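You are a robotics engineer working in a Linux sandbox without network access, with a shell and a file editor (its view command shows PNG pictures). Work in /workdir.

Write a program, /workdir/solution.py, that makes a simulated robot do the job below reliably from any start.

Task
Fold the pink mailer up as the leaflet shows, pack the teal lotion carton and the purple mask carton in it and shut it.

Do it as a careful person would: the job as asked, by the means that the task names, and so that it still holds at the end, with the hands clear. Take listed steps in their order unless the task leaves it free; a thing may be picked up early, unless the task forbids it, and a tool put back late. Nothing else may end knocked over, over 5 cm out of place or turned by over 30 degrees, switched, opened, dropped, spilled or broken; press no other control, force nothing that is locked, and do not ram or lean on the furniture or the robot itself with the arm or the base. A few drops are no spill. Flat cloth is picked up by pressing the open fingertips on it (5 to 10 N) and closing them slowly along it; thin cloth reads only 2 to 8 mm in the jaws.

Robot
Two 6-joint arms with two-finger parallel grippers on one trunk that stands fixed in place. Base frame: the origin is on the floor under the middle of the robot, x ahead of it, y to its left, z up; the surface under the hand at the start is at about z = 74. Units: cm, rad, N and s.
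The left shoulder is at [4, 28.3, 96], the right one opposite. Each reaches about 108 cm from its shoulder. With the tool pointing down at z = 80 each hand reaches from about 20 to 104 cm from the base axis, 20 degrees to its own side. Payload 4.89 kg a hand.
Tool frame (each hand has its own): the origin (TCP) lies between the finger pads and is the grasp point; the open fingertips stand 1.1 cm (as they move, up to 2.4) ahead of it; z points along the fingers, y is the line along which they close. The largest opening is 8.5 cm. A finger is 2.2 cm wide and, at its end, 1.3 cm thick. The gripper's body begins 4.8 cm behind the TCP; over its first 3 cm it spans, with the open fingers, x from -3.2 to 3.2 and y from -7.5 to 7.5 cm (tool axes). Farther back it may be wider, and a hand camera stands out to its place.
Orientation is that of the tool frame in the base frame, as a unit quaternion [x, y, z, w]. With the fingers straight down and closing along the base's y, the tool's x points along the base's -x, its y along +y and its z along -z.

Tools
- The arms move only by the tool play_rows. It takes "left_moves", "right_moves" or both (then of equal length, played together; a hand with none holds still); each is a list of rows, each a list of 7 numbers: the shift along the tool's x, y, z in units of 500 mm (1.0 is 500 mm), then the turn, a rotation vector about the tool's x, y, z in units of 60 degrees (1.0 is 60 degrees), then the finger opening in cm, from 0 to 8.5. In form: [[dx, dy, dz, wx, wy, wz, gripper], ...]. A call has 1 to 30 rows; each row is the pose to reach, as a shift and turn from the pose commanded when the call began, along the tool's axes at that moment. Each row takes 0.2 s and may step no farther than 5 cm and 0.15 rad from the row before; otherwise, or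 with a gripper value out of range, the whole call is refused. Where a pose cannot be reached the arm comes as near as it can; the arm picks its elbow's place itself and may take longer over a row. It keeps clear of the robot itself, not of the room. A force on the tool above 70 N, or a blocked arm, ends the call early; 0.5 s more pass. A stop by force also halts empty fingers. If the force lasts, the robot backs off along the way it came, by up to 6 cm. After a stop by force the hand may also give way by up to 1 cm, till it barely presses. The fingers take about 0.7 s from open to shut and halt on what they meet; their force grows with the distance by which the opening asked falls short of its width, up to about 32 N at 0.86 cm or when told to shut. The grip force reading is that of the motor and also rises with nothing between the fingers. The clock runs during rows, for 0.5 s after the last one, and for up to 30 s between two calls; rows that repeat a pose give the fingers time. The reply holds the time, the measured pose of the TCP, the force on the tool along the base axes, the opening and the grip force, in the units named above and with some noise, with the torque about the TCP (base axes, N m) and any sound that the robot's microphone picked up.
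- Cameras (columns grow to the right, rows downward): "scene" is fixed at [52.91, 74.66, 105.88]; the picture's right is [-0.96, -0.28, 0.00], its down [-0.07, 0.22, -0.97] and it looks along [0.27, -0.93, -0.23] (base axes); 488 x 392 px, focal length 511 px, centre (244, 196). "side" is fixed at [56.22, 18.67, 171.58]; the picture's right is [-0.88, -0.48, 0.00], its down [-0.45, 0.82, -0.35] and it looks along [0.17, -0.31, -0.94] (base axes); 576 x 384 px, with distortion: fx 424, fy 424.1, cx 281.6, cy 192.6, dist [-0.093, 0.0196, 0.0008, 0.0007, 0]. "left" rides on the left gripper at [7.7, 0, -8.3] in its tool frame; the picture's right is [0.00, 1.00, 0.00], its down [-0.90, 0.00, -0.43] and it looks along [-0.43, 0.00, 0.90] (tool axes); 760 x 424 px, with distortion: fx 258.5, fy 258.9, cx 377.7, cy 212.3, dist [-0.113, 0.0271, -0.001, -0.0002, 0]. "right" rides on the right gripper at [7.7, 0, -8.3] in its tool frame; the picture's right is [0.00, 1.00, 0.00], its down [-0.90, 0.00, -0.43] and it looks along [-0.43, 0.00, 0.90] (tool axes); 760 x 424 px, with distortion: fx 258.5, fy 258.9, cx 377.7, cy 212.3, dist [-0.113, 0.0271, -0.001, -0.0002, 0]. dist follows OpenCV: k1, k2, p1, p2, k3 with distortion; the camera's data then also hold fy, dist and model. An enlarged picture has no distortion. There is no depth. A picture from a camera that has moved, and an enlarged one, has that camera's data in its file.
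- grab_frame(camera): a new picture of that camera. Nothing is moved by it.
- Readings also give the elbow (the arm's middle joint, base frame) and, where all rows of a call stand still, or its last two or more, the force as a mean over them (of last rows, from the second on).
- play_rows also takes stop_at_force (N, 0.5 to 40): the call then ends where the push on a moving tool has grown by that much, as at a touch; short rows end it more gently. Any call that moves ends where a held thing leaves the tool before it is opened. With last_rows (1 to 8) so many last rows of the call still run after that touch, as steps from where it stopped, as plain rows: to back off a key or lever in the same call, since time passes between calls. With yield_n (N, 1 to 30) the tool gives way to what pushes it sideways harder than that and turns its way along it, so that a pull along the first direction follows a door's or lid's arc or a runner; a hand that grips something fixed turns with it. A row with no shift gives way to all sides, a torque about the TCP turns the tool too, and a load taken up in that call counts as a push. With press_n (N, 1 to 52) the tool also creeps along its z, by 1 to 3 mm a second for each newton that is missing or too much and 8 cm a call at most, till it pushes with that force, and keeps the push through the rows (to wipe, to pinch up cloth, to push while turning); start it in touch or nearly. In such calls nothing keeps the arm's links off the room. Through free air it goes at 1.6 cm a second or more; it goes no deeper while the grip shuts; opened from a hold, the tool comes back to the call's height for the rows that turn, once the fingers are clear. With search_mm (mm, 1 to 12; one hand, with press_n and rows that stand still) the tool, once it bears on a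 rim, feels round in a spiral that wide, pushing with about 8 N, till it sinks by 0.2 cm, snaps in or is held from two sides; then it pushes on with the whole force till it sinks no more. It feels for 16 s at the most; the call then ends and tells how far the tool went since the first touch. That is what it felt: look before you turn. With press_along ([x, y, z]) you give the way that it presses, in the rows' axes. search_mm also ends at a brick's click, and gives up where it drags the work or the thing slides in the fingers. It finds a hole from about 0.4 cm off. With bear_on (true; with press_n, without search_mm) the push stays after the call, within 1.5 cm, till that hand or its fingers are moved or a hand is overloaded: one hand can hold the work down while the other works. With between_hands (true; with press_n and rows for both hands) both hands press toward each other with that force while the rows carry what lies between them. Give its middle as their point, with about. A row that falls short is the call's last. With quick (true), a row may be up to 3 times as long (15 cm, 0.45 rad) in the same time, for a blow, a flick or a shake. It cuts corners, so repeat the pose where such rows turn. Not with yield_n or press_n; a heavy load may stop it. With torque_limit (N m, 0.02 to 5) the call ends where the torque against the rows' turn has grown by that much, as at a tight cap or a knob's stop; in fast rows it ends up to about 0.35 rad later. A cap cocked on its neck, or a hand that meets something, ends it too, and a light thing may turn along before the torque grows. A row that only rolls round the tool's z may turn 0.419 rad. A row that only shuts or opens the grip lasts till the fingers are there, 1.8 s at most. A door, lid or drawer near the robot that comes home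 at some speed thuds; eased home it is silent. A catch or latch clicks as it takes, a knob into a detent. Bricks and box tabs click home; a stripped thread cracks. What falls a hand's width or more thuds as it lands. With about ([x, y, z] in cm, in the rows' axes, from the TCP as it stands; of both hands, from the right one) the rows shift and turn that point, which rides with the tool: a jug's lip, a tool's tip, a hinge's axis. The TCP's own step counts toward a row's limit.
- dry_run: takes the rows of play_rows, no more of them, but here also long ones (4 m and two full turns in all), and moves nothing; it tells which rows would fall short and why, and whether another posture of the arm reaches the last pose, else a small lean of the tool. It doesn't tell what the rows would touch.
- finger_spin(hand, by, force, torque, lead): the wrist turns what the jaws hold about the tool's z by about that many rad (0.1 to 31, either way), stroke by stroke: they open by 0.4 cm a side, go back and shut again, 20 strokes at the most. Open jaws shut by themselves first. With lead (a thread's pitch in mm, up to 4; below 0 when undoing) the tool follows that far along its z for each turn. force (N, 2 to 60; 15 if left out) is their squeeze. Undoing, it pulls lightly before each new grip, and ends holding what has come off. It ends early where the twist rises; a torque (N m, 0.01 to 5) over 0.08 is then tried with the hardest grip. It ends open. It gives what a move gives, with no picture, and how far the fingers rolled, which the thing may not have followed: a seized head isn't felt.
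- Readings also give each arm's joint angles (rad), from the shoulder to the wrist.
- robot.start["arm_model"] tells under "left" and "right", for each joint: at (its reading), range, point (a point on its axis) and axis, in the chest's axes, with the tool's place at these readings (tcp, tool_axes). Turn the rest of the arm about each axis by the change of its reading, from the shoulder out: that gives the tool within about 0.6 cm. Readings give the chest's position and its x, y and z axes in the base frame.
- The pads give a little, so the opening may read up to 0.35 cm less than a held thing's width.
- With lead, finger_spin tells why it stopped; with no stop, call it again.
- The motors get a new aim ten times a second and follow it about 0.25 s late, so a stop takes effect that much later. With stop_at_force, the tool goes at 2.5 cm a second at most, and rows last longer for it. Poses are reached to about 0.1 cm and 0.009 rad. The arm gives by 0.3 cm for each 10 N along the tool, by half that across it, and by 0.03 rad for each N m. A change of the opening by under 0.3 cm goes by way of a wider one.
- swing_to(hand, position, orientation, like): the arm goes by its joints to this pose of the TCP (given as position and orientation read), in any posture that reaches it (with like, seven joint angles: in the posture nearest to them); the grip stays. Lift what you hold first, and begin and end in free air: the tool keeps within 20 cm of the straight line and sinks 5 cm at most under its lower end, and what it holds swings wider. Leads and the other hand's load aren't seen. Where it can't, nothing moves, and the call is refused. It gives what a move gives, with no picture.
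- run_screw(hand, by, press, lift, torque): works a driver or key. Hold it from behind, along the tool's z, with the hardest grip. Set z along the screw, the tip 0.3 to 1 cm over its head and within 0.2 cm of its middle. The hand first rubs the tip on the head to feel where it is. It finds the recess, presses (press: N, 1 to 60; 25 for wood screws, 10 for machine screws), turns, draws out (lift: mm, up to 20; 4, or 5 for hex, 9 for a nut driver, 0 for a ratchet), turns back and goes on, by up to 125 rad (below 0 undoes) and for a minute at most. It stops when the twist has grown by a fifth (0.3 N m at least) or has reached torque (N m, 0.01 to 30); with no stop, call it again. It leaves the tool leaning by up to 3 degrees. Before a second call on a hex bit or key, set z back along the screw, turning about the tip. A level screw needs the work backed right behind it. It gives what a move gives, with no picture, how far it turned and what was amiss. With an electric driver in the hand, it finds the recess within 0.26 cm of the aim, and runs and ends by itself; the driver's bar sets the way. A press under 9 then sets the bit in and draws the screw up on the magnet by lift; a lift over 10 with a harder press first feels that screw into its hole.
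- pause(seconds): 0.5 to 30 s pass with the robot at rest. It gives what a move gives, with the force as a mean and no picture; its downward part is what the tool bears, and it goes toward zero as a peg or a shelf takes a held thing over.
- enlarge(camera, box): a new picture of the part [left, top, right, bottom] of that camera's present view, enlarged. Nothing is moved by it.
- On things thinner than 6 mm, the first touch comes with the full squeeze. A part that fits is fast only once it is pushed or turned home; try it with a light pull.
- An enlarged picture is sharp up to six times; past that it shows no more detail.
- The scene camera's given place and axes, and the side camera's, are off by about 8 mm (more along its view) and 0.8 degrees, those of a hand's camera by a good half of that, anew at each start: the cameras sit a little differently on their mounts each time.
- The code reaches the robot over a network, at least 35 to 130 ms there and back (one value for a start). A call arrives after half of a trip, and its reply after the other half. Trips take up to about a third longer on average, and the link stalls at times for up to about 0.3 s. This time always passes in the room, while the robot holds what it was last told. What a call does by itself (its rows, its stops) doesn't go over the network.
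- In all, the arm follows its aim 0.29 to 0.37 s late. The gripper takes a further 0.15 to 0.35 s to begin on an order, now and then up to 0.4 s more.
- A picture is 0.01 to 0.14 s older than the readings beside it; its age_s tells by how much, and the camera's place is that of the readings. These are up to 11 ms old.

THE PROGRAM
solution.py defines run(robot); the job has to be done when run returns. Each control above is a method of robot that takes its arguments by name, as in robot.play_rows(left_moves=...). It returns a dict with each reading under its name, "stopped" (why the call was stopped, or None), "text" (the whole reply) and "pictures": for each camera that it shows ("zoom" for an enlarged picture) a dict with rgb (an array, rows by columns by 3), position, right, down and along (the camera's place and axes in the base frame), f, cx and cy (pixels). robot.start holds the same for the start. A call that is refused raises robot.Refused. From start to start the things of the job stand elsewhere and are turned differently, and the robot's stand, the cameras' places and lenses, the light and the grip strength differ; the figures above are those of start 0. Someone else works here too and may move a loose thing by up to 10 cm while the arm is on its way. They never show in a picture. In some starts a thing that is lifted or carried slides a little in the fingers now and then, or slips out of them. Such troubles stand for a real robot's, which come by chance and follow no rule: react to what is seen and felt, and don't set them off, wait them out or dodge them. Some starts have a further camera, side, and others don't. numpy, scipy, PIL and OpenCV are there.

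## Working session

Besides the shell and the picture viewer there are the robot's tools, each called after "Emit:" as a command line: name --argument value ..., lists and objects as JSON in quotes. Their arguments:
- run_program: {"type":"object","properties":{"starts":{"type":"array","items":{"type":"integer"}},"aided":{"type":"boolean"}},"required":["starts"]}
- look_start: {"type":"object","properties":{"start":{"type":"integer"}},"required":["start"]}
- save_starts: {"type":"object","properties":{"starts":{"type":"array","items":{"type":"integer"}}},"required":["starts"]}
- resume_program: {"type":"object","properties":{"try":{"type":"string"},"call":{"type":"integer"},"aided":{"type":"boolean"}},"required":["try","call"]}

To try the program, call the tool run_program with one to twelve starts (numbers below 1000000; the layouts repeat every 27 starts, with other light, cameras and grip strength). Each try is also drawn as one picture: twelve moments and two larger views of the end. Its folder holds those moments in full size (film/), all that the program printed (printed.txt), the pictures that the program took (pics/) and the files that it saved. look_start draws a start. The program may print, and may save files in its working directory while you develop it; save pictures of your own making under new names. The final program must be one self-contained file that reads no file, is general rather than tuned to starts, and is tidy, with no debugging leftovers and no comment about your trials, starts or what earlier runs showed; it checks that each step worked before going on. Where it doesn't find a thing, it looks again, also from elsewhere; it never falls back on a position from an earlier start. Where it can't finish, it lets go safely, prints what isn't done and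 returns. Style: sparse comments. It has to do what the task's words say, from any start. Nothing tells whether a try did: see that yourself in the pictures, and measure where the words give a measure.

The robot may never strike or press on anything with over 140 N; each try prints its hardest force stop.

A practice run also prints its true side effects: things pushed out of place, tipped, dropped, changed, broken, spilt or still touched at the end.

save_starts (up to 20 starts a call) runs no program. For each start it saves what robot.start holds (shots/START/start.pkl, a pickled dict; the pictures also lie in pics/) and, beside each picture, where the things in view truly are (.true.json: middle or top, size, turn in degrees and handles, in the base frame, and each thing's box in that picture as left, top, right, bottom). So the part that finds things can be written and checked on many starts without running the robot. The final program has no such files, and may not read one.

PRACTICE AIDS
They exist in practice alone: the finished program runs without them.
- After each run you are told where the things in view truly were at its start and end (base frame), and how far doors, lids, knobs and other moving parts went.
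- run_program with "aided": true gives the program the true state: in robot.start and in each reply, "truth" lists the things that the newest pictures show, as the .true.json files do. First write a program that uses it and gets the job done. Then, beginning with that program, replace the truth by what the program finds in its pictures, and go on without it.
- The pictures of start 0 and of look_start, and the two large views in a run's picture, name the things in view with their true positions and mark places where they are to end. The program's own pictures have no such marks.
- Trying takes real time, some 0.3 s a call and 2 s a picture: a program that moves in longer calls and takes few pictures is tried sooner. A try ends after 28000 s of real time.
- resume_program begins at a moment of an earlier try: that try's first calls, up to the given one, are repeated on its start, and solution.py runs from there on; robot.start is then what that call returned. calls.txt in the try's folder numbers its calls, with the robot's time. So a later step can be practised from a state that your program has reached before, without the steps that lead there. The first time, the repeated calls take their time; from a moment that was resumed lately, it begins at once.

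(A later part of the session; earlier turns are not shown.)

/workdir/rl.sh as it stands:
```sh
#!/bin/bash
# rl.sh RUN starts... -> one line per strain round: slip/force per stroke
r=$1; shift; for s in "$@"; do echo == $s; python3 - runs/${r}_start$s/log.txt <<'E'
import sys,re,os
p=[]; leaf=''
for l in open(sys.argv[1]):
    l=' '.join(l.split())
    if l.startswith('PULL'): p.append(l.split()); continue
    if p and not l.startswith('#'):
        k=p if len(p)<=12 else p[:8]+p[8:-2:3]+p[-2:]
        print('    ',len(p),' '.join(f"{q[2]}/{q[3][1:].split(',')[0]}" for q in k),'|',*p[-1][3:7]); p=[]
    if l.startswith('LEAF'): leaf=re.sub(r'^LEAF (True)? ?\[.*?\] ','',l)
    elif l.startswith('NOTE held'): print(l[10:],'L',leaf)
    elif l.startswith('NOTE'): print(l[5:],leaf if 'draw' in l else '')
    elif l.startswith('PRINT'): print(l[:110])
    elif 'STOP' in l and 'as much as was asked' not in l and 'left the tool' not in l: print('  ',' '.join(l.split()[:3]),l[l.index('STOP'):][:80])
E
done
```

Emit:
run_program --starts '[0,4,6,13,14,17,18,23]' --aided true

```text
start 0: the program ran to its end; ended at 183 s after 95 calls; force stops 0; side effects: none; picture: runs/063_start0/film.png
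truly, at the start (base frame, cm): pink mailer middle [77.7, -6.1, 74.3], turned -59.0 degrees; teal lotion carton middle [76.9, 20.4, 74.9], turned -165.0 degrees; pink mailer inside top [78.0, -5.9, 74.4], turned -59.0 degrees; purple mask carton middle [69.4, -35.1, 74.9], turned -21.0 degrees; pink mailer left inner wall middle [68.1, 9.8, 74.1], turned to 0.0 degrees (shut 90.0, open 0.0); pink mailer left wall top middle [69.8, 6.9, 74.1], turned to 0.1 degrees (shut 90.0, open 0.0); pink mailer right front ear middle [76.4, -19.5, 74.4], turned to -0.0 degrees (shut 90.0, open 0.0); pink mailer left outer wall middle [71.5, 4.0, 74.1], turned to 0.7 degrees (shut 90.0, open 0.0); pink mailer front wall middle [70.7, -10.4, 74.3], turned to 0.0 degrees (shut 90.0, open 0.0); pink mailer left front ear middle [65.2, -1.1, 74.2], turned to 0.9 degrees (shut 90.0, open 0.0); pink mailer left back ear middle [79.0, 7.2, 74.2], turned to 0.9 degrees (shut 90.0, open 0.0); teal colour bowl middle [70.3, -53.0, 76.6], turned 20.0 degrees; pink mailer right outer wall middle [83.9, -16.3, 74.4], turned to -0.6 degrees (shut 90.0, open 0.0); pink mailer right wall top middle [85.6, -19.2, 74.4], turned to -0.2 degrees (shut 90.0, open 0.0); pink mailer right inner wall middle [87.3, -22.0, 74.4], turned to -0.1 degrees (shut 90.0, open 0.0); clamp bar middle [78.0, 44.8, 75.4], turned 0.0 degrees
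truly, at the end (base frame, cm): pink mailer middle [64.6, -5.9, 74.2], turned -56.0 degrees; teal lotion carton middle [68.9, 19.4, 74.9], turned -155.0 degrees; pink mailer inside top [65.0, -5.7, 74.3], turned -56.0 degrees; purple mask carton middle [69.4, -35.1, 74.9], turned -21.0 degrees; pink mailer right front ear middle [65.0, -18.6, 76.6], turned to -0.0 degrees (shut 90.0, open 0.0); pink mailer front wall middle [59.0, -9.6, 76.7], turned to 58.0 degrees (shut 90.0, open 0.0); pink mailer left inner wall middle [54.4, 9.6, 74.2], turned to 0.1 degrees (shut 90.0, open 0.0); pink mailer right wall top middle [73.1, -18.6, 74.2], turned to -0.0 degrees (shut 90.0, open 0.0); pink mailer right outer wall middle [71.2, -15.8, 74.2], turned to 0.0 degrees (shut 90.0, open 0.0); pink mailer right inner wall middle [74.9, -21.4, 74.2], turned to 0.0 degrees (shut 90.0, open 0.0); pink mailer left wall top middle [56.2, 6.8, 74.2], turned to -0.1 degrees (shut 90.0, open 0.0); pink mailer left back ear middle [65.4, 7.5, 74.2], turned to 0.5 degrees (shut 90.0, open 0.0); pink mailer left lid wing middle [72.7, 11.3, 74.2], turned to 0.6 degrees (shut 90.0, open 0.0); pink mailer left outer wall middle [58.1, 4.0, 74.2], turned to 0.0 degrees (shut 90.0, open 0.0); teal colour bowl middle [70.3, -53.0, 76.6], turned 20.0 degrees; clamp bar middle [78.0, 44.8, 75.4], turned 0.0 degrees
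truly, parts that move: pink mailer left inner wall turns from 90 (shut) to 0 (open) degrees: 0 at the start, 0 to 0.1 on the way, 0.1 at the end; pink mailer left wall top turns from 90 (shut) to 0 (open) degrees: 0.1 at the start, -0.1 to 0.1 on the way, -0.1 at the end; pink mailer right front ear turns from 90 (shut) to 0 (open) degrees: -0 at the start, -0 to -0 on the way, -0 at the end; pink mailer left outer wall turns from 90 (shut) to 0 (open) degrees: 0.7 at the start, -0.1 to 0.8 on the way, 0 at the end; pink mailer front wall turns from 90 (shut) to 0 (open) degrees: 0 at the start, 0 to 99.7 on the way, 58 at the end; pink mailer left front ear turns from 90 (shut) to 0 (open) degrees: 0.9 at the start, 0.7 to 0.9 on the way, 0.7 at the end; pink mailer left back ear turns from 90 (shut) to 0 (open) degrees: 0.9 at the start, 0.5 to 0.9 on the way, 0.5 at the end; pink mailer right outer wall turns from 90 (shut) to 0 (open) degrees: -0.6 at the start, -1.7 to 0.3 on the way, 0 at the end
Stopped: could not free the blank from the leaflet. Not done: fold the back wall up.

start 4: the program crashed; ended at 304 s after 208 calls; force stops 2, the hardest at 70 N; side effects: care leaflet is still touched; picture: runs/063_start4/film.png
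truly, at the start (base frame, cm): pink mailer middle [73.4, -2.7, 74.2], turned -25.0 degrees; teal lotion carton middle [73.1, 35.2, 74.9], turned -97.0 degrees; pink mailer inside top [73.6, -2.4, 74.4], turned -25.0 degrees; purple mask carton middle [79.9, -31.2, 74.9], turned 82.0 degrees; pink mailer left lid wing middle [71.4, 16.2, 74.3], turned to -0.0 degrees (shut 90.0, open 0.0); pink mailer left back ear middle [67.2, 9.2, 74.3], turned to -0.0 degrees (shut 90.0, open 0.0); pink mailer left inner wall middle [56.7, 5.2, 74.3], turned to 0.0 degrees (shut 90.0, open 0.0); pink mailer left wall top middle [59.6, 3.8, 74.2], turned to 0.1 degrees (shut 90.0, open 0.0); pink mailer left outer wall middle [62.7, 2.4, 74.2], turned to 0.1 degrees (shut 90.0, open 0.0); pink mailer lid middle [80.4, 12.0, 74.3], turned to -0.5 degrees (shut 90.0, open 0.0); pink mailer back wall middle [77.0, 4.7, 74.3], turned to -1.1 degrees (shut 90.0, open 0.0); pink mailer front wall middle [69.9, -10.1, 74.2], turned to 1.1 degrees (shut 90.0, open 0.0); pink mailer tuck flap middle [83.7, 18.9, 74.2], turned to 0.0 degrees (shut 90.0, open 0.0); pink mailer left front ear middle [60.3, -5.4, 74.2], turned to 0.2 degrees (shut 90.0, open 0.0); clamp bar middle [73.0, 44.8, 75.4], turned 0.0 degrees; pink mailer right front ear middle [79.7, -14.6, 74.2], turned to 0.2 degrees (shut 90.0, open 0.0)
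truly, at the end (base frame, cm): pink mailer middle [73.3, -8.9, 74.2], turned -6.0 degrees; teal lotion carton middle [73.1, 35.2, 74.9], turned -97.0 degrees; pink mailer inside top [73.3, -8.5, 74.3], turned -6.0 degrees; purple mask carton middle [68.9, -26.1, 74.9], turned 53.0 degrees; pink mailer right back ear middle [84.8, -2.0, 74.2], turned to 0.6 degrees (shut 90.0, open 0.0); pink mailer right inner wall middle [91.7, -10.8, 74.5], turned to 3.6 degrees (shut 90.0, open 0.0); pink mailer right wall top middle [88.5, -10.5, 74.2], turned to 1.9 degrees (shut 90.0, open 0.0); pink mailer right outer wall middle [85.1, -10.1, 74.1], turned to -0.0 degrees (shut 90.0, open 0.0); pink mailer right lid wing middle [84.8, 6.2, 74.2], turned to 1.1 degrees (shut 90.0, open 0.0); pink mailer right front ear middle [83.1, -18.0, 74.2], turned to 0.5 degrees (shut 90.0, open 0.0); mailer leaflet middle [103.8, -16.0, 87.5], turned -96.0 degrees; pink mailer back wall middle [74.1, -0.7, 74.1], turned to -0.0 degrees (shut 90.0, open 0.0); pink mailer lid middle [75.0, 7.3, 74.2], turned to 0.0 degrees (shut 90.0, open 0.0); pink mailer front wall middle [72.4, -17.0, 74.2], turned to 0.1 degrees (shut 90.0, open 0.0); pink mailer tuck flap middle [75.8, 14.9, 74.2], turned to 0.3 degrees (shut 90.0, open 0.0); pink colour bowl middle [82.3, -54.0, 76.6], turned -20.0 degrees
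truly, parts that move: pink mailer left lid wing turns from 90 (shut) to 0 (open) degrees: -0 at the start, -0 to 0.2 on the way, 0.2 at the end; pink mailer left back ear turns from 90 (shut) to 0 (open) degrees: -0 at the start, -0 to 0.3 on the way, 0.2 at the end; pink mailer left inner wall turns from 90 (shut) to 0 (open) degrees: 0 at the start, 0 to 96.3 on the way, 54.9 at the end; pink mailer left wall top turns from 90 (shut) to 0 (open) degrees: 0.1 at the start, 0 to 12.4 on the way, 2.5 at the end; pink mailer left outer wall turns from 90 (shut) to 0 (open) degrees: 0.1 at the start, -2.2 to 6.7 on the way, 0.4 at the end; pink mailer lid turns from 90 (shut) to 0 (open) degrees: -0.5 at the start, -0.5 to 0.3 on the way, 0 at the end; pink mailer back wall turns from 90 (shut) to 0 (open) degrees: -1.1 at the start, -1.5 to 1 on the way, -0 at the end; pink mailer front wall turns from 90 (shut) to 0 (open) degrees: 1.1 at the start, -0.2 to 1.1 on the way, 0.1 at the end
call limit

start 6: the program ran to its end; ended at 156 s after 89 calls; force stops 0; side effects: none; picture: runs/063_start6/film.png
truly, at the start (base frame, cm): pink mailer middle [69.4, -6.4, 74.2], turned -95.0 degrees; teal lotion carton middle [64.9, 23.5, 74.9], turned 62.0 degrees; pink mailer inside top [69.8, -6.4, 74.4], turned -95.0 degrees; purple mask carton middle [83.8, -29.3, 74.9], turned 132.0 degrees; clamp bar middle [73.0, 39.8, 75.4], turned 0.0 degrees; pink mailer left inner wall middle [71.0, 12.1, 74.3], turned to -0.2 degrees (shut 90.0, open 0.0); clamp bar middle [73.0, 44.0, 75.4], turned 0.0 degrees; bar rest middle [73.0, 44.0, 74.5], turned 0.0 degrees; pink mailer left wall top middle [70.7, 8.8, 74.3], turned to -0.2 degrees (shut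 90.0, open 0.0); clamp bar middle [73.0, 48.2, 75.4], turned 0.0 degrees; pink mailer left outer wall middle [70.5, 5.5, 74.3], turned to -0.4 degrees (shut 90.0, open 0.0); pink mailer left front ear middle [62.3, 5.0, 74.3], turned to -0.1 degrees (shut 90.0, open 0.0); pink mailer left back ear middle [78.4, 3.6, 74.3], turned to -0.0 degrees (shut 90.0, open 0.0); pink mailer right front ear middle [60.5, -16.4, 74.2], turned to 1.0 degrees (shut 90.0, open 0.0); pink mailer right wall top middle [68.1, -21.6, 74.1], turned to 0.1 degrees (shut 90.0, open 0.0); pink mailer right inner wall middle [67.8, -24.9, 74.1], turned to 0.1 degrees (shut 90.0, open 0.0)
truly, at the end (base frame, cm): pink mailer middle [61.3, -2.9, 74.2], turned -110.0 degrees; teal lotion carton middle [65.3, 24.1, 74.9], turned 66.0 degrees; pink mailer inside top [61.7, -3.0, 74.3], turned -110.0 degrees; purple mask carton middle [83.8, -29.3, 74.9], turned 132.0 degrees; pink mailer right inner wall middle [55.1, -20.4, 74.2], turned to 0.1 degrees (shut 90.0, open 0.0); pink mailer right wall top middle [56.2, -17.3, 74.2], turned to 0.0 degrees (shut 90.0, open 0.0); pink mailer left front ear middle [58.6, 9.5, 76.6], turned to -0.1 degrees (shut 90.0, open 0.0); pink mailer right front ear middle [51.5, -10.8, 76.7], turned to 0.8 degrees (shut 90.0, open 0.0); pink mailer right outer wall middle [57.4, -14.1, 74.2], turned to -0.0 degrees (shut 90.0, open 0.0); pink mailer right back ear middle [65.3, -15.7, 74.2], turned to 0.7 degrees (shut 90.0, open 0.0); pink mailer left inner wall middle [67.5, 14.6, 74.2], turned to 0.0 degrees (shut 90.0, open 0.0); pink mailer left wall top middle [66.4, 11.5, 74.2], turned to -0.0 degrees (shut 90.0, open 0.0); pink mailer left outer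 wall middle [65.3, 8.3, 74.2], turned to -0.0 degrees (shut 90.0, open 0.0); clamp bar middle [73.0, 39.8, 75.4], turned 0.0 degrees; pink mailer front wall middle [55.0, -0.6, 76.7], turned to 58.1 degrees (shut 90.0, open 0.0); pink mailer right lid wing middle [73.3, -17.7, 74.2], turned to 1.0 degrees (shut 90.0, open 0.0)
truly, parts that move: pink mailer left inner wall turns from 90 (shut) to 0 (open) degrees: -0.2 at the start, -0.2 to 1.1 on the way, 0 at the end; pink mailer left wall top turns from 90 (shut) to 0 (open) degrees: -0.2 at the start, -0.2 to 0.7 on the way, -0 at the end; pink mailer left outer wall turns from 90 (shut) to 0 (open) degrees: -0.4 at the start, -2.3 to 0.3 on the way, -0 at the end; pink mailer left front ear turns from 90 (shut) to 0 (open) degrees: -0.1 at the start, -0.1 to -0.1 on the way, -0.1 at the end; pink mailer left back ear turns from 90 (shut) to 0 (open) degrees: -0 at the start, -0 to 0.3 on the way, 0.3 at the end; pink mailer right front ear turns from 90 (shut) to 0 (open) degrees: 1 at the start, 0.8 to 1 on the way, 0.8 at the end; pink mailer right wall top turns from 90 (shut) to 0 (open) degrees: 0.1 at the start, -0 to 0.1 on the way, 0 at the end; pink mailer right inner wall turns from 90 (shut) to 0 (open) degrees: 0.1 at the start, 0.1 to 0.2 on the way, 0.1 at the end
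Stopped: could not free the blank from the leaflet. Not done: fold the back wall up.

start 13: the program ran to its end; ended at 239 s after 141 calls; force stops 0; side effects: none; picture: runs/063_start13/film.png
truly, at the start (base frame, cm): pink mailer middle [77.7, 0.1, 74.2], turned -127.0 degrees; teal lotion carton middle [69.3, 29.1, 74.9], turned -63.0 degrees; pink mailer inside top [78.0, -0.1, 74.4], turned -127.0 degrees; purple mask carton middle [77.3, -27.7, 74.9], turned -30.0 degrees; pink mailer left front ear middle [77.7, 13.6, 74.2], turned to -0.0 degrees (shut 90.0, open 0.0); clamp bar middle [73.0, 54.8, 75.4], turned 0.0 degrees; teal colour bowl middle [65.3, -43.0, 76.6], turned 20.0 degrees; tint tray middle [67.5, -69.0, 76.6], turned -90.0 degrees; pink mailer front wall middle [71.1, 5.1, 74.2], turned to 0.1 degrees (shut 90.0, open 0.0); clamp bar middle [73.0, 59.0, 75.4], turned 0.0 degrees; bar rest middle [73.0, 59.0, 74.5], turned 0.0 degrees; pink mailer left wall top middle [86.9, 12.3, 74.2], turned to 0.2 degrees (shut 90.0, open 0.0); pink mailer left inner wall middle [88.9, 14.9, 74.2], turned to 0.4 degrees (shut 90.0, open 0.0); pink mailer left outer wall middle [84.8, 9.6, 74.2], turned to -0.7 degrees (shut 90.0, open 0.0)
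truly, at the end (base frame, cm): pink mailer middle [75.9, -9.1, 74.2], turned -118.0 degrees; teal lotion carton middle [69.3, 29.1, 74.9], turned -63.0 degrees; pink mailer inside top [76.3, -9.2, 74.3], turned -118.0 degrees; purple mask carton middle [80.0, -31.7, 74.9], turned -16.0 degrees; pink mailer right front ear middle [65.0, -15.4, 76.7], turned to 0.4 degrees (shut 90.0, open 0.0); pink mailer right inner wall middle [67.2, -25.4, 74.2], turned to 0.1 degrees (shut 90.0, open 0.0); teal colour bowl middle [65.3, -43.0, 76.6], turned 20.0 degrees; pink mailer right wall top middle [68.7, -22.5, 74.2], turned to 0.1 degrees (shut 90.0, open 0.0); pink mailer right outer wall middle [70.3, -19.5, 74.2], turned to -0.3 degrees (shut 90.0, open 0.0); pink mailer front wall middle [70.0, -5.9, 76.7], turned to 57.5 degrees (shut 90.0, open 0.0); pink mailer right back ear middle [78.0, -22.3, 74.3], turned to 0.9 degrees (shut 90.0, open 0.0); clamp bar middle [73.0, 54.8, 75.4], turned 0.0 degrees; pink colour bowl middle [82.3, -44.0, 76.6], turned -20.0 degrees
truly, parts that move: pink mailer left front ear turns from 90 (shut) to 0 (open) degrees: -0 at the start, -0.1 to 0.1 on the way, 0.1 at the end; pink mailer front wall turns from 90 (shut) to 0 (open) degrees: 0.1 at the start, -0 to 99.9 on the way, 57.5 at the end; pink mailer left wall top turns from 90 (shut) to 0 (open) degrees: 0.2 at the start, 0 to 0.9 on the way, -0 at the end; pink mailer left inner wall turns from 90 (shut) to 0 (open) degrees: 0.4 at the start, 0 to 1.2 on the way, 0.4 at the end; pink mailer left outer wall turns from 90 (shut) to 0 (open) degrees: -0.7 at the start, -2.6 to 0.3 on the way, 0.3 at the end; pink mailer right inner wall turns from 90 (shut) to 0 (open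) degrees: 0.1 at the start, 0.1 to 0.1 on the way, 0.1 at the end; pink mailer right wall top turns from 90 (shut) to 0 (open) degrees: 0.2 at the start, 0.1 to 0.2 on the way, 0.1 at the end; pink mailer right outer wall turns from 90 (shut) to 0 (open) degrees: -0.2 at the start, -1.2 to 0.7 on the way, -0.3 at the end
free the blank from the leaflet: a move was stopped: out of reach
free the blank from the leaflet: a move was stopped: out of reach
free the blank from the leaflet: a move was stopped: out of reach
Stopped: could not free the blank from the leaflet. Not done: fold the back wall up.

start 14: the program crashed; ended at 268 s after 301 calls; force stops 0; side effects: care box right inner is still touched; picture: runs/063_start14/film.png
truly, at the start (base frame, cm): pink mailer middle [81.1, 16.7, 74.2], turned 160.0 degrees; teal lotion carton middle [88.4, 36.0, 74.9], turned -43.0 degrees; pink mailer inside top [80.9, 16.3, 74.3], turned 160.0 degrees; purple mask carton middle [98.8, -16.2, 74.9], turned -4.0 degrees; pink mailer right inner wall middle [63.6, 23.1, 74.2], turned to -0.0 degrees (shut 90.0, open 0.0); pink mailer right wall top middle [66.7, 22.0, 74.2], turned to -0.0 degrees (shut 90.0, open 0.0); pink mailer right front ear middle [73.8, 27.9, 74.2], turned to -0.0 degrees (shut 90.0, open 0.0); pink mailer right outer wall middle [69.9, 20.8, 74.2], turned to -0.0 degrees (shut 90.0, open 0.0); pink mailer right back ear middle [68.2, 12.8, 74.2], turned to 0.1 degrees (shut 90.0, open 0.0); pink mailer front wall middle [83.9, 24.3, 74.2], turned to -0.2 degrees (shut 90.0, open 0.0); clamp bar middle [83.0, 59.8, 75.4], turned 0.0 degrees; pink mailer right lid wing middle [66.1, 4.9, 74.2], turned to 0.1 degrees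 (shut 90.0, open 0.0)
truly, at the end (base frame, cm): pink mailer middle [62.7, 21.2, 74.2], turned 153.0 degrees; teal lotion carton middle [87.1, 39.0, 74.9], turned -55.0 degrees; pink mailer inside top [62.5, 20.8, 74.3], turned 153.0 degrees; purple mask carton middle [99.5, -18.5, 74.9], turned 13.0 degrees; pink mailer right inner wall middle [49.2, 27.9, 77.2], turned to 88.9 degrees (shut 90.0, open 0.0); pink mailer right wall top middle [49.0, 28.0, 74.2], turned to 11.0 degrees (shut 90.0, open 0.0); pink mailer right outer wall middle [52.0, 26.5, 74.1], turned to 0.5 degrees (shut 90.0, open 0.0); pink mailer right front ear middle [56.7, 33.2, 74.2], turned to -0.0 degrees (shut 90.0, open 0.0); pink mailer right back ear middle [49.5, 18.8, 74.1], turned to -0.1 degrees (shut 90.0, open 0.0); pink mailer front wall middle [66.3, 28.5, 74.2], turned to 0.6 degrees (shut 90.0, open 0.0); pink mailer back wall middle [59.0, 13.8, 74.1], turned to 0.0 degrees (shut 90.0, open 0.0); pink mailer left lid wing middle [64.3, 2.2, 74.2], turned to 1.3 degrees (shut 90.0, open 0.0); pink mailer left back ear middle [68.7, 9.2, 74.2], turned to 0.7 degrees (shut 90.0, open 0.0); pink mailer right lid wing middle [46.5, 11.1, 74.1], turned to 0.1 degrees (shut 90.0, open 0.0); pink mailer lid middle [55.4, 6.6, 74.1], turned to -0.1 degrees (shut 90.0, open 0.0); pink mailer left outer wall middle [73.3, 15.9, 74.2], turned to -0.4 degrees (shut 90.0, open 0.0)
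truly, parts that move: pink mailer right inner wall turns from 90 (shut) to 0 (open) degrees: -0 at the start, -0 to 91.7 on the way, 88.9 at the end; pink mailer right wall top turns from 90 (shut) to 0 (open) degrees: -0 at the start, -0.1 to 15.6 on the way, 11 at the end; pink mailer right front ear turns from 90 (shut) to 0 (open) degrees: -0 at the start, -1 to 0.6 on the way, -0 at the end; pink mailer right outer wall turns from 90 (shut) to 0 (open) degrees: -0 at the start, -2.6 to 6.6 on the way, 0.5 at the end; pink mailer right back ear turns from 90 (shut) to 0 (open) degrees: 0.1 at the start, -0.1 to 0.7 on the way, -0.1 at the end; pink mailer front wall turns from 90 (shut) to 0 (open) degrees: -0.2 at the start, -0.8 to 0.9 on the way, 0.6 at the end; pink mailer right lid wing turns from 90 (shut) to 0 (open) degrees: 0.1 at the start, 0.1 to 0.5 on the way, 0.1 at the end; pink mailer tuck flap turns from 90 (shut) to 0 (open) degrees: 0 at the start, -0.2 to 0.5 on the way, 0.5 at the end
call limit

start 17: the program ran to its end; ended at 193 s after 108 calls; force stops 0; side effects: none; picture: runs/063_start17/film.png
truly, at the start (base frame, cm): pink mailer middle [79.0, 14.4, 74.3], turned -81.0 degrees; teal lotion carton middle [70.0, 39.8, 74.9], turned -93.0 degrees; pink mailer inside top [79.4, 14.5, 74.4], turned -81.0 degrees; purple mask carton middle [67.3, -12.7, 74.9], turned -46.0 degrees; pink mailer left inner wall middle [76.1, 32.8, 74.3], turned to -0.0 degrees (shut 90.0, open 0.0); pink mailer left front ear middle [69.4, 23.8, 74.2], turned to -0.0 degrees (shut 90.0, open 0.0); pink mailer left wall top middle [76.6, 29.5, 74.3], turned to -0.1 degrees (shut 90.0, open 0.0); clamp bar middle [78.0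, 59.8, 75.4], turned 0.0 degrees; pink mailer right front ear middle [72.6, 2.5, 74.2], turned to 0.1 degrees (shut 90.0, open 0.0); pink mailer left outer wall middle [77.1, 26.2, 74.3], turned to -0.4 degrees (shut 90.0, open 0.0); clamp bar middle [78.0, 64.0, 75.4], turned 0.0 degrees; bar rest middle [78.0, 64.0, 74.5], turned 0.0 degrees; clamp bar middle [78.0, 68.2, 75.4], turned 0.0 degrees; pink mailer front wall middle [70.9, 13.1, 74.2], turned to 0.0 degrees (shut 90.0, open 0.0); pink mailer right inner wall middle [81.8, -4.0, 74.2], turned to -0.0 degrees (shut 90.0, open 0.0); pink mailer right wall top middle [81.3, -0.7, 74.2], turned to -0.0 degrees (shut 90.0, open 0.0)
truly, at the end (base frame, cm): pink mailer middle [78.9, 16.3, 74.3], turned -81.0 degrees; teal lotion carton middle [70.0, 44.0, 74.9], turned -180.0 degrees; pink mailer inside top [79.3, 16.3, 74.4], turned -81.0 degrees; purple mask carton middle [69.9, -26.1, 74.9], turned 0.0 degrees; pink mailer left front ear middle [70.5, 25.8, 76.7], turned to 0.3 degrees (shut 90.0, open 0.0); teal colour bowl middle [70.3, -38.0, 76.6], turned 20.0 degrees; pink mailer left inner wall middle [76.0, 34.6, 74.2], turned to -0.1 degrees (shut 90.0, open 0.0); pink mailer left wall top middle [76.5, 31.4, 74.3], turned to -0.1 degrees (shut 90.0, open 0.0); pink mailer left outer wall middle [77.0, 28.0, 74.3], turned to -0.5 degrees (shut 90.0, open 0.0); pink mailer front wall middle [72.1, 15.2, 76.7], turned to 57.3 degrees (shut 90.0, open 0.0); pink mailer right front ear middle [73.9, 4.6, 76.6], turned to 0.4 degrees (shut 90.0, open 0.0); pink mailer left back ear middle [85.2, 28.1, 74.4], turned to 0.3 degrees (shut 90.0, open 0.0); clamp bar middle [78.0, 59.8, 75.4], turned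 0.0 degrees; pink mailer right inner wall middle [81.7, -2.1, 74.2], turned to 0.2 degrees (shut 90.0, open 0.0); pink colour bowl middle [87.3, -39.0, 76.6], turned -20.0 degrees
truly, parts that move: pink mailer left inner wall turns from 90 (shut) to 0 (open) degrees: -0 at the start, -0.1 to -0 on the way, -0.1 at the end; pink mailer left front ear turns from 90 (shut) to 0 (open) degrees: -0 at the start, -0 to 0.4 on the way, 0.3 at the end; pink mailer left wall top turns from 90 (shut) to 0 (open) degrees: -0.1 at the start, -0.1 to -0 on the way, -0.1 at the end; pink mailer right front ear turns from 90 (shut) to 0 (open) degrees: 0.1 at the start, 0.1 to 0.5 on the way, 0.4 at the end; pink mailer left outer wall turns from 90 (shut) to 0 (open) degrees: -0.4 at the start, -0.7 to 0.4 on the way, -0.5 at the end; pink mailer front wall turns from 90 (shut) to 0 (open) degrees: 0 at the start, 0 to 99.8 on the way, 57.3 at the end; pink mailer right inner wall turns from 90 (shut) to 0 (open) degrees: -0 at the start, -0 to 0.5 on the way, 0.2 at the end; pink mailer right wall top turns from 90 (shut) to 0 (open) degrees: -0 at the start, -0 to 0.3 on the way, 0 at the end
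free the blank from the leaflet: a move was stopped: out of reach
free the blank from the leaflet: a move was stopped: out of reach
free the blank from the leaflet: a move was stopped: out of reach
Stopped: could not free the blank from the leaflet. Not done: fold the back wall up.

start 18: the program crashed; ended at 300 s after 199 calls; force stops 1, the hardest at 70 N; side effects: care box left side is still touched; care box left roll is still touched; care box left inner is still touched; care leaflet is still touched; picture: runs/063_start18/film.png
truly, at the start (base frame, cm): pink mailer middle [79.7, -14.8, 74.3], turned -17.0 degrees; teal lotion carton middle [72.8, 18.6, 74.9], turned -29.0 degrees; pink mailer inside top [79.8, -14.4, 74.4], turned -17.0 degrees; purple mask carton middle [70.1, -33.6, 74.9], turned -5.0 degrees; pink mailer left lid wing middle [75.0, 3.6, 74.5], turned to -0.0 degrees (shut 90.0, open 0.0); pink mailer left inner wall middle [61.9, -9.4, 74.3], turned to -0.0 degrees (shut 90.0, open 0.0); pink mailer left back ear middle [71.8, -4.0, 74.4], turned to -0.0 degrees (shut 90.0, open 0.0); pink mailer left wall top middle [65.1, -10.4, 74.3], turned to -0.0 degrees (shut 90.0, open 0.0); teal colour bowl middle [65.3, -48.0, 76.6], turned 20.0 degrees; pink mailer left front ear middle [67.1, -19.4, 74.2], turned to 0.0 degrees (shut 90.0, open 0.0); pink mailer left outer wall middle [68.3, -11.4, 74.3], turned to -0.0 degrees (shut 90.0, open 0.0); pink mailer front wall middle [77.3, -22.6, 74.2], turned to 0.6 degrees (shut 90.0, open 0.0); pink mailer lid middle [84.4, 0.7, 74.5], turned to -0.0 degrees (shut 90.0, open 0.0); pink mailer tuck flap middle [86.7, 8.0, 74.5], turned to -0.0 degrees (shut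 90.0, open 0.0); pink mailer back wall middle [82.1, -7.0, 74.4], turned to -0.4 degrees (shut 90.0, open 0.0); pink colour bowl middle [82.3, -49.0, 76.6], turned -20.0 degrees
truly, at the end (base frame, cm): pink mailer middle [69.9, -14.4, 74.5], turned -14.0 degrees; teal lotion carton middle [72.8, 18.6, 74.9], turned -29.0 degrees; pink mailer inside top [70.0, -14.0, 74.6], turned -14.0 degrees; purple mask carton middle [70.1, -33.6, 74.9], turned -5.0 degrees; pink mailer left inner wall middle [55.1, -10.6, 77.9], turned to 87.1 degrees (shut 90.0, open 0.0); pink mailer left wall top middle [55.1, -10.6, 74.9], turned to 6.9 degrees (shut 90.0, open 0.0); pink mailer right wall top middle [84.7, -18.2, 74.3], turned to 1.0 degrees (shut 90.0, open 0.0); pink mailer right inner wall middle [87.9, -19.0, 74.4], turned to 1.8 degrees (shut 90.0, open 0.0); pink mailer left outer wall middle [58.3, -11.4, 74.8], turned to 0.8 degrees (shut 90.0, open 0.0); pink mailer right outer wall middle [81.4, -17.3, 74.3], turned to 0.4 degrees (shut 90.0, open 0.0); pink mailer left front ear middle [57.4, -19.5, 74.8], turned to 0.9 degrees (shut 90.0, open 0.0); pink mailer right back ear middle [82.3, -9.2, 74.3], turned to 0.6 degrees (shut 90.0, open 0.0); pink mailer left back ear middle [61.5, -3.9, 74.6], turned to 0.1 degrees (shut 90.0, open 0.0); pink mailer right front ear middle [78.3, -24.9, 74.4], turned to 0.8 degrees (shut 90.0, open 0.0); pink mailer right lid wing middle [83.5, -1.1, 74.2], turned to 1.0 degrees (shut 90.0, open 0.0); pink mailer front wall middle [67.8, -22.3, 74.5], turned to 0.3 degrees (shut 90.0, open 0.0)
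truly, parts that move: pink mailer left lid wing turns from 90 (shut) to 0 (open) degrees: -0 at the start, -0 to 0.2 on the way, 0.2 at the end; pink mailer left inner wall turns from 90 (shut) to 0 (open) degrees: -0 at the start, -0 to 93.4 on the way, 87.1 at the end; pink mailer left back ear turns from 90 (shut) to 0 (open) degrees: -0 at the start, -0 to 0.1 on the way, 0.1 at the end; pink mailer left wall top turns from 90 (shut) to 0 (open) degrees: -0 at the start, -0 to 14 on the way, 6.9 at the end; pink mailer left front ear turns from 90 (shut) to 0 (open) degrees: 0 at the start, 0 to 1.4 on the way, 0.9 at the end; pink mailer left outer wall turns from 90 (shut) to 0 (open) degrees: -0 at the start, -0.2 to 5 on the way, 0.8 at the end; pink mailer front wall turns from 90 (shut) to 0 (open) degrees: 0.6 at the start, 0.3 to 1.2 on the way, 0.3 at the end; pink mailer lid turns from 90 (shut) to 0 (open) degrees: -0 at the start, -0.5 to 1.4 on the way, 0 at the end
call limit

start 23: the program crashed; ended at 300 s after 205 calls; force stops 1, the hardest at 70 N; side effects: care box front is still touched; picture: runs/063_start23/film.png
truly, at the start (base frame, cm): pink mailer middle [80.5, 20.6, 74.3], turned -137.0 degrees; teal lotion carton middle [70.3, 46.1, 74.9], turned 68.0 degrees; pink mailer inside top [80.8, 20.3, 74.5], turned -137.0 degrees; purple mask carton middle [67.7, -4.5, 74.9], turned -128.0 degrees; clamp bar middle [73.0, 54.8, 75.4], turned 0.0 degrees; pink mailer right inner wall middle [66.8, 8.0, 74.2], turned to 0.1 degrees (shut 90.0, open 0.0); clamp bar middle [73.0, 59.0, 75.4], turned 0.0 degrees; bar rest middle [73.0, 59.0, 74.5], turned 0.0 degrees; pink mailer right wall top middle [69.2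, 10.2, 74.2], turned to 0.1 degrees (shut 90.0, open 0.0); pink mailer front wall middle [75.0, 26.6, 74.3], turned to 0.0 degrees (shut 90.0, open 0.0); clamp bar middle [73.0, 63.2, 75.4], turned 0.0 degrees; pink mailer right front ear middle [67.1, 19.2, 74.2], turned to 1.1 degrees (shut 90.0, open 0.0); pink mailer right outer wall middle [71.7, 12.5, 74.2], turned to 1.0 degrees (shut 90.0, open 0.0); pink mailer left front ear middle [82.9, 33.8, 74.5], turned to -0.0 degrees (shut 90.0, open 0.0); pink mailer right back ear middle [78.0, 7.3, 74.2], turned to 1.2 degrees (shut 90.0, open 0.0); pink mailer right lid wing middle [84.2, 1.9, 74.2], turned to 0.7 degrees (shut 90.0, open 0.0)
truly, at the end (base frame, cm): pink mailer middle [49.7, 30.1, 73.9], turned -129.0 degrees; teal lotion carton middle [68.3, 49.3, 74.9], turned 27.0 degrees; pink mailer inside top [50.0, 29.8, 74.0], turned -129.0 degrees; purple mask carton middle [64.8, -10.0, 74.9], turned -180.0 degrees; pink mailer front wall middle [45.6, 33.2, 76.5], turned to 93.3 degrees (shut 90.0, open 0.0); pink mailer right front ear middle [38.9, 24.8, 75.8], turned to 0.4 degrees (shut 90.0, open 0.0); pink mailer left front ear middle [52.3, 41.5, 77.0], turned to 0.5 degrees (shut 90.0, open 0.0); pink mailer right outer wall middle [42.3, 20.8, 73.2], turned to -0.8 degrees (shut 90.0, open 0.0); pink mailer back wall middle [56.1, 24.9, 74.4], turned to 0.1 degrees (shut 90.0, open 0.0); pink mailer left outer wall middle [57.2, 39.3, 74.5], turned to 0.0 degrees (shut 90.0, open 0.0); pink mailer right wall top middle [40.1, 18.2, 72.9], turned to -0.2 degrees (shut 90.0, open 0.0); pink mailer left wall top middle [59.3, 41.9, 74.7], turned to 0.1 degrees (shut 90.0, open 0.0); pink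 mailer right back ear middle [49.2, 16.6, 73.9], turned to 0.8 degrees (shut 90.0, open 0.0); pink mailer left back ear middle [62.7, 33.3, 75.0], turned to 1.2 degrees (shut 90.0, open 0.0); pink mailer right inner wall middle [38.1, 15.6, 72.7], turned to -0.1 degrees (shut 90.0, open 0.0); pink mailer left inner wall middle [61.3, 44.5, 74.9], turned to 0.2 degrees (shut 90.0, open 0.0)
truly, parts that move: pink mailer right inner wall turns from 90 (shut) to 0 (open) degrees: 0.1 at the start, -0.1 to 0.5 on the way, -0.1 at the end; pink mailer right wall top turns from 90 (shut) to 0 (open) degrees: 0.1 at the start, -0.4 to 0.5 on the way, -0.2 at the end; pink mailer front wall turns from 90 (shut) to 0 (open) degrees: 0 at the start, 0 to 99.5 on the way, 93.3 at the end; pink mailer right front ear turns from 90 (shut) to 0 (open) degrees: 1.1 at the start, 0.4 to 1.4 on the way, 0.4 at the end; pink mailer right outer wall turns from 90 (shut) to 0 (open) degrees: 1 at the start, -1.2 to 1.5 on the way, -0.8 at the end; pink mailer left front ear turns from 90 (shut) to 0 (open) degrees: -0 at the start, -0 to 1.3 on the way, 0.5 at the end; pink mailer right back ear turns from 90 (shut) to 0 (open) degrees: 1.2 at the start, 0 to 1.6 on the way, 0.8 at the end; pink mailer right lid wing turns from 90 (shut) to 0 (open) degrees: 0.7 at the start, -1.2 to 1.2 on the way, 0.3 at the end
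free the blank from the leaflet: the blank and the stand are not both seen
call limit
```

```bash
cd /workdir; ./rl.sh 063 0 4 6 13 14 17 18 23 | cut -c1-230 | awk '/^==/{n=0} n++<13'
```

```text
== 0
draw front 14.4 [100.24 -0.56] -88.5 [-2.5 3.5]
draw front -1.1 [84.15 0.76] -84.8 [-2.6 3.8]
right t 62 [61. -8.] [ 1. -0.2] skew 0 [-2. 26.3] str 56 L [83.44 5.66] -57.6 [-3.5 5.4]
regrip 
     7 0:1.1/8 0:2.0/11 0:2.8/16 0:3.6/21 0:5.2/12 0:7.1/0 0:8.2/0 | P0,-0,0,-0 g0.27 M0.0 A1
right t 95 [ 54. -10.] [-1.9 -0.2] skew -2 None str 56 L [84.94 6.35] -58.9 None
right t 122 [ 60. -14.] [ 5. -0.1] skew 1 None str 56 L [86.19 6.91] -57.2 None
right t 146 [ 62. -13.] [4.8 0. ] skew 1 None str 56 L [87.48 7.69] -56.4 None
PRINT Stopped: could not free the blank from the leaflet. Not done: fold the back wall up.
== 4
draw left inner 5.3 [92.64 -15.94] -88.8 [-7.4 3.2]
   #14 t28 slide:1186 STOP stopped in row 15 (right hand): the force on the tool passed its limit at 7
draw left inner 2.2 [89.35 -15.78] -85.4 [-7.2 4.6]
   #23 t44 slide:1186 STOP stopped in row 11 (right hand): the force on the tool passed its limit at 7
draw left inner -0.1 [87.24 -15.62] -84.5 [-7.4 4.9]
left t 72 [56. -1.] [-1.6 0.1] skew 20 [-1.8 32.5] str 56 L [87.98 -16.15] -83.5 [-7.4 5.3]
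     13 -9:0.6/16 -9:1.2/24 -9:1.5/36 -9:1.9/38 -19:2.3/38 -28:3.1/36 -34:3.7/39 -25:4.1/42 -15:4.9/41 -25:5.8/50 -34:6.2/50 | P50,-50,4,18 g0.54 M-0.2 A-1
left t 103 [50. 0.] [-2.2 -0. ] skew -22 [ 3.5 35. ] str 56 L [81.54 -14.61] -125.8 [-1.1 2.3]
regrip 
     9 7:0.6/16 7:1.1/26 7:1.5/37 7:1.8/39 16:2.2/37 26:2.9/38 32:3.9/32 22:4.4/41 13:4.3/55 | P55,-54,-2,11 g0.81 M1.8 A-1
left t 139 [52. -1.] [ 0.2 -0.2] skew 0 [-2. 37.4] str 54 L [86.94 -14.80] -104.4 [-6. -0.3]
regrip 
== 6
draw front 9.9 [93.50 2.57] -78.0 [5.8 2. ]
draw front -0.3 [82.30 0.39] -80.7 [5.7 2.9]
left t 58 [56. 0.] [-1.8 -0.4] skew 30 [-4.8 28.7] str 56 L [83.16 -0.36] -78.6 [6. 3.1]
     7 -10:1.2/7 -13:2.2/9 -13:2.8/16 -13:3.3/25 -13:3.5/39 -23:6.2/1 -32:7.4/1 | P1,-2,-0,3 g0.29 M0.1 A2
left t 80 [49. 2.] [-1.1 -0.2] skew 22 None str 56 L [86.01 -0.57] -87.2 None
left t 106 [55. 3.] [-2.9 -0.3] skew 24 None str 56 L [87.09 -1.10] -85.2 None
left t 128 [56. 2.] [-2.4 -0. ] skew 26 None str 56 L [88.05 -1.38] -83.7 None
PRINT Stopped: could not free the blank from the leaflet. Not done: fold the back wall up.
== 13
draw front 20.5 [97.29 9.88] -89.9 [16.9 5.1]
draw front 3.3 [80.58 4.94] -103.1 [16.9 5.2]
draw front -1.0 [76.28 5.44] -101.7 [16.9 5.3]
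left t 82 [56. 4.] [-2. -0.2] skew 34 [-6. 24.8] str 56 L [79.38 4.56] -104.1 [16.8 5.7]
     3 -10:0.0/25 -14:0.2/40 -23:0.2/40 | P40,-44,-6,7 g2.03 M1.9 A-0
left t 98 [55. 4.] [-1.7 -0.1] skew 33 [-6.1 25.1] str 38 L [79.88 4.72] -104.5 [16.9 5.4]
     3 -10:-0.2/29 -12:-0.2/37 -22:-0.4/42 | P42,-45,-6,7 g1.30 M1.9 A-2
PRINT free the blank from the leaflet: a move was stopped: out of reach
left t 135 [57. 2.] [-2. -0.1] skew 32 [-6. 25.1] str 36 L [81.39 3.88] -103.8 [17. 5.6]
     4 -10:-0.2/29 -11:-0.1/34 -21:-0.5/42 -30:-0.9/41 | P41,-41,-3,4 g1.50 M1.4 A-1
PRINT free the blank from the leaflet: a move was stopped: out of reach
left t 174 [59. 1.] [-2.4 -0. ] skew 30 [-6. 25.1] str 34 L [83.44 2.88] -103.2 [17. 5.6]
== 14
draw right inner 2.9 [99.31 12.43] -98.5 [0.3 3.7]
draw right inner 0.9 [95.39 12.08] -99.5 [0.2 4.5]
draw right inner -1.6 [92.15 11.70] -98.9 [0. 5.]
left t 73 [66. 23.] [-1.9 -0.3] skew 16 [-1.8 32.4] str 56 L [95.22 9.32] -98.9 [0.3 5.3]
     12 -5:0.6/15 -5:1.1/25 -5:1.6/35 -5:2.0/38 -15:2.6/34 -24:3.6/34 -30:4.4/35 -21:4.8/43 -11:5.5/42 -2:5.5/54 -12:5.9/47 -21:6.5/45 | P45,-46,4,18 g0.40 M-1.3 A-1
left t 110 [54. 26.] [-3.9 -0.2] skew -17 [ 3.6 35.4] str 54 L [86.91 8.89] -130.2 [5.7 1.9]
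regrip 
     8 1:0.6/16 1:1.1/25 1:1.7/34 1:2.1/38 11:2.3/40 20:2.9/40 26:4.2/29 17:4.1/47 | P47,-48,-2,14 g0.32 M1.7 A-1
left t 147 [56. 23.] [ 1.1 -0.1] skew 23 [-3.7 35. ] str 54 L [89.81 10.94] -91.5 [-1.8 2.3]
regrip 
     9 -8:0.6/16 -8:1.3/22 -8:1.9/31 -8:2.2/38 -17:2.7/37 -27:3.5/36 -33:4.2/39 -23:4.7/40 -14:4.5/57 | P57,-56,-1,20 g0.34 M-2.2 A-2
left t 190 [47. 26.] [ 0.9 -0.2] skew 1 [-4.4 37.3] str 54 L [81.62 10.96] -114.9 [-4.2 -0.2]
== 17
draw front 14.2 [95.21 -0.38] -102.7 [-14.5 7.6]
draw front -0.8 [82.41 3.05] -88.1 [-14.4 7.7]
right t 101 [61. 10.] [ 1.6 -0.2] skew -22 [ 3.6 24.2] str 56 L [84.30 4.00] -88.0 [-14.4 7.7]
PRINT free the blank from the leaflet: a move was stopped: out of reach
right t 128 [61. 12.] [ 0.8 -0. ] skew -21 [ 3.6 24.3] str 56 L [85.07 4.18] -88.8 [-14.4 7.7]
PRINT free the blank from the leaflet: a move was stopped: out of reach
right t 156 [62. 12.] [0.9 0. ] skew -21 [ 3.6 24.2] str 56 L [85.84 4.52] -89.4 [-14.4 7.7]
PRINT free the blank from the leaflet: a move was stopped: out of reach
PRINT Stopped: could not free the blank from the leaflet. Not done: fold the back wall up.
== 18
draw left inner 10.4 [98.65 -3.23] -87.8 [14.3 2.4]
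   #14 t29 slide:1186 STOP stopped in row 15 (right hand): the force on the tool passed its limit at 7
draw left inner 4.5 [92.61 -3.01] -85.6 [13.5 2.2]
draw left inner -1.8 [86.16 -2.33] -86.9 [14.7 2.7]
left t 79 [56. -9.] [-1.9 -0.1] skew 17 [-2.6 34. ] str 56 L [88.23 -2.79] -87.8 [14.7 3.5]
     17 -5:0.3/21 -5:0.5/34 -5:0.7/42 -14:0.5/47 -24:0.1/54 -30:-0.0/48 -20:0.4/37 -11:0.8/37 -2:1.0/41 -30:0.6/45 -2:1.1/41 -11:1.1/40 -16:1.0/41 | P41,-42,-4,2 g0.61 M1.8 A-1
left t 115 [55. -9.] [-2. -0.1] skew 5 [-2.6 34.5] str 40 L [90.75 -2.00] -98.7 [14.8 2.7]
     15 0:-0.1/27 0:0.1/37 -10:0.3/37 -18:0.3/40 -8:0.7/34 1:0.7/40 10:0.4/45 1:0.7/35 -9:0.8/39 1:0.8/44 1:0.7/35 -4:1.0/35 | P35,-34,1,4 g0.31 M0.3 A-1
left t 151 [55. -9.] [-2. -0.1] skew 0 [ 1.3 34.7] str 40 L [92.37 -2.82] -105.0 [18.7 2.4]
regrip 
     15 0:0.1/24 0:0.4/36 10:0.5/38 14:0.7/37 5:0.8/39 -5:0.5/45 -14:0.1/46 -4:0.4/35 5:0.5/38 -5:0.6/42 -4:0.8/33 0:0.8/40 | P40,-38,3,3 g0.50 M-1.8 A-1
left t 193 [ 55. -12.] [ 1. -0.] skew -3 [ 1.2 34.4] str 40 L [94.04 -3.80] -108.9 [18.7 2.7]
== 23
draw front 29.9 [103.40 6.91] -87.0 [-7.9 0.8]
   #29 t50 slide:1186 STOP stopped in row 6 (left hand): the force on the tool passed its limit at 70 
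draw front 30.0 [102.47 7.93] -87.7 [-7.7 1.3]
draw front 13.6 [86.53 8.41] -82.9 [-7.6 2.5]
draw front 1.1 [78.76 10.65] -69.8 [-7.8 3.1]
draw front -1.9 [77.47 11.36] -65.0 [-8.1 3.1]
left t 142 [56. 28.] [-1.7 -0. ] skew 69 [-10.2 22.8] str 56 L [81.58 10.76] -64.4 [-8.2 3. ]
     10 -10:0.4/19 -19:0.9/30 -28:1.3/37 -38:1.8/36 -38:2.4/34 -38:3.0/35 -38:3.7/33 -47:4.7/28 -57:5.4/34 -63:6.2/35 | P35,-31,-11,17 g0.68 M0.8 A-1
PRINT free the blank from the leaflet: the blank and the stand are not both seen
left t 195 [53. 30.] [-1.9 0.1] skew 66 [-10.6 22.8] str 48 L [79.67 13.30] -65.4 [-9.5 2.5]
     10 -10:0.3/20 -19:0.7/32 -28:0.9/40 -34:1.2/40 -44:1.8/35 -53:2.6/34 -59:3.5/35 -50:4.3/34 -40:5.1/36 -31:5.6/39 | P39,-33,-11,19 g0.55 M0.9 A-1
left t 223 [46. 32.] [-1.5 0.1] skew 65 [-11.8 23.3] str 48 L [75.56 16.09] -64.6 [-10.7 1.2]
```

```bash
cd /workdir; for s in 13 17; do echo == $s; grep -B4 -m1 "PRINT free" runs/063_start$s/log.txt | cut -c1-250; done; echo; sed -n '/NOTE held/,$p' runs/063_start0/log.txt | grep -v PULL | sed -n '18,36p' | cut -c1-190
```

```text
== 13
  SNAP #61 q0.00 [57.68 -0.91] -138.0 F=100 TRUE [57.9, -0.7, 74.7] -138 t2 F=81 B=1 L=1 T=1 rbe=1
#62 t107 strain:1062 l[56.6  3.3 77.5] lF[13. -7.  0.]g0.30 rF[-15.  10.   5.]g8.62 | [58.6, -1.3, 74.6] -138 t2 F=95 B=2 T=1   
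#63 t109 strain:1063 r[72.8 -7.8 83. ] lF[-1. -1.  2.]g0.30 rF[ 0. -1. -1.]g8.51 | [58.2, -1.1, 74.4] -138 t2 F=97 B=3 L=-1 ro=-1   
#64 t110 watch:1017 r[68.  -9.  86.2] lF[ 0. -0.  0.]g0.30 rF[-0. -0. -2.]g8.45 | [58.2, -1.1, 74.4] -138 t2 F=96 B=3 L=-1 ro=-1    right hand out of reach, approached as far as the arm can
PRINT free the blank from the leaflet: a move was stopped: out of reach
== 17
  LEAF True [0.81] [84.30 4.00] -88.0  [-14.4   7.7]
  NOTE held right t 101 [61. 10.] [ 1.6 -0.2] skew -22 [ 3.6 24.2] str 56
#62 dry reach_board:1029 left_moves every row is in reach
#63 t103 strain:1044 l[79.7 18.9 81.8] lF[1. 0. 1.]g8.51 rF[ 1. -2.  9.]g0.32 | [64.8, 14.0, 74.1] -66 t0 F=99 B=1 L=-1 T=1 rw=1    left hand out of reach, approached as far as the arm can
PRINT free the blank from the leaflet: a move was stopped: out of reach

#47 t88 strain:1049 l[82.7  8.4 76.9] r[55.2 -8.9 77.1] lF[ 0.  0. -0.]g8.48 rF[ 0. -0.  1.]g0.27 | [60.1, -7.9, 74.3] -58 t2 F=97 B=2 T=1   
#48 t89 strain:1049 l[82.7  8.4 76.9] r[54.2 -9.4 77. ] lF[-0.  0. -0.]g8.48 rF[0. 0. 1.]g0.27 | [59.2, -8.5, 74.3] -58 t1 F=97 B=2 T=1   
  SNAP #50 q0.14 [68.32 -3.90] -51.7 F=100 TRUE [59.2, -8.5, 74.3] -58 t1 F=97 B=2 T=1
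#51 t91 strain:1062 r[54.2 -9.4 77. ] lF[ 0. -0. -0.]g8.48 rF[-1. -0.  0.]g0.27 | [59.2, -8.5, 74.3] -58 t1 F=97 B=2 T=1   
#52 t92 strain:1063 l[79.4  6.3 82.9] lF[0. 0. 0.]g8.48 rF[ 1.  0. -0.]g0.27 | [59.2, -8.5, 74.3] -58 t1 F=98 B=2 T=1   
#53 t95 watch:1017 l[66.1 10.4 93.1] lF[-1.  1.  0.]g8.48 rF[ 0. -0.  1.]g0.27 | [59.2, -8.5, 74.3] -58 t1 F=98 B=2   
  SEE True n1 q[0.93] 0.1s [59.25 -8.44] -57.4 F=100 
   TRUE [59.2, -8.5, 74.3] -58 t1 F=98 B=2 T=1
  LEAF True [0.85] [84.94 6.35] -58.9  None
  NOTE held right t 95 [ 54. -10.] [-1.9 -0.2] skew -2 None str 56
#55 t96 draw_by:1008 r[55.7 -9.4 77.3] lF[0. 0. 0.]g8.48 rF[-1.  0.  0.]g0.27 | [60.6, -8.4, 74.4] -57 t3 F=96 B=2   
#56 t98 pinch:1241 r[55.7 -9.4 77.3] lF[-0. -0. -0.]g8.48 rF[-0. -0.  1.]g0.27 | [60.7, -8.4, 74.4] -57 t3 F=96 B=2   
#57 t99 seat:998 r[55.8 -9.4 77.1] lF[-0. -0.  0.]g8.48 rF[ 0. -1.  2.]g0.27 | [60.7, -8.4, 74.3] -57 t2 F=97 B=2   
#58 t101 pull_free:1096 r[55.8 -9.4 77.1] lF[-0. -0.  0.]g8.48 rF[-0.  0.  0.]g7.99 | [62.0, -7.6, 74.2] -58 t0 F=58   
#59 t102 pull_free:1097 r[55.7 -9.5 89.1] lF[1. 1. 1.]g8.48 rF[-0.  0.  1.]g7.99 | [62.0, -7.6, 74.2] -58 t0 F=58   
#60 t108 stand_by:733 l[57.4 25.9 98.1] r[ 57.5 -26.   98.4] lF[-0.  0.  0.]g0.00 rF[-0. -0.  0.]g0.00 | [62.0, -7.6, 74.2] -58 t0 F=58   
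  SEE True n2 q[1.0, 0.8] 0.3s [62.01 -7.32] -58.0 F=59 lfe=2 
   TRUE [62.0, -7.6, 74.2] -58 t0 F=58 B=2 T=1
  LEAF True [0.98] [85.17 6.55] -59.9  [ 5.  -0.3]
```

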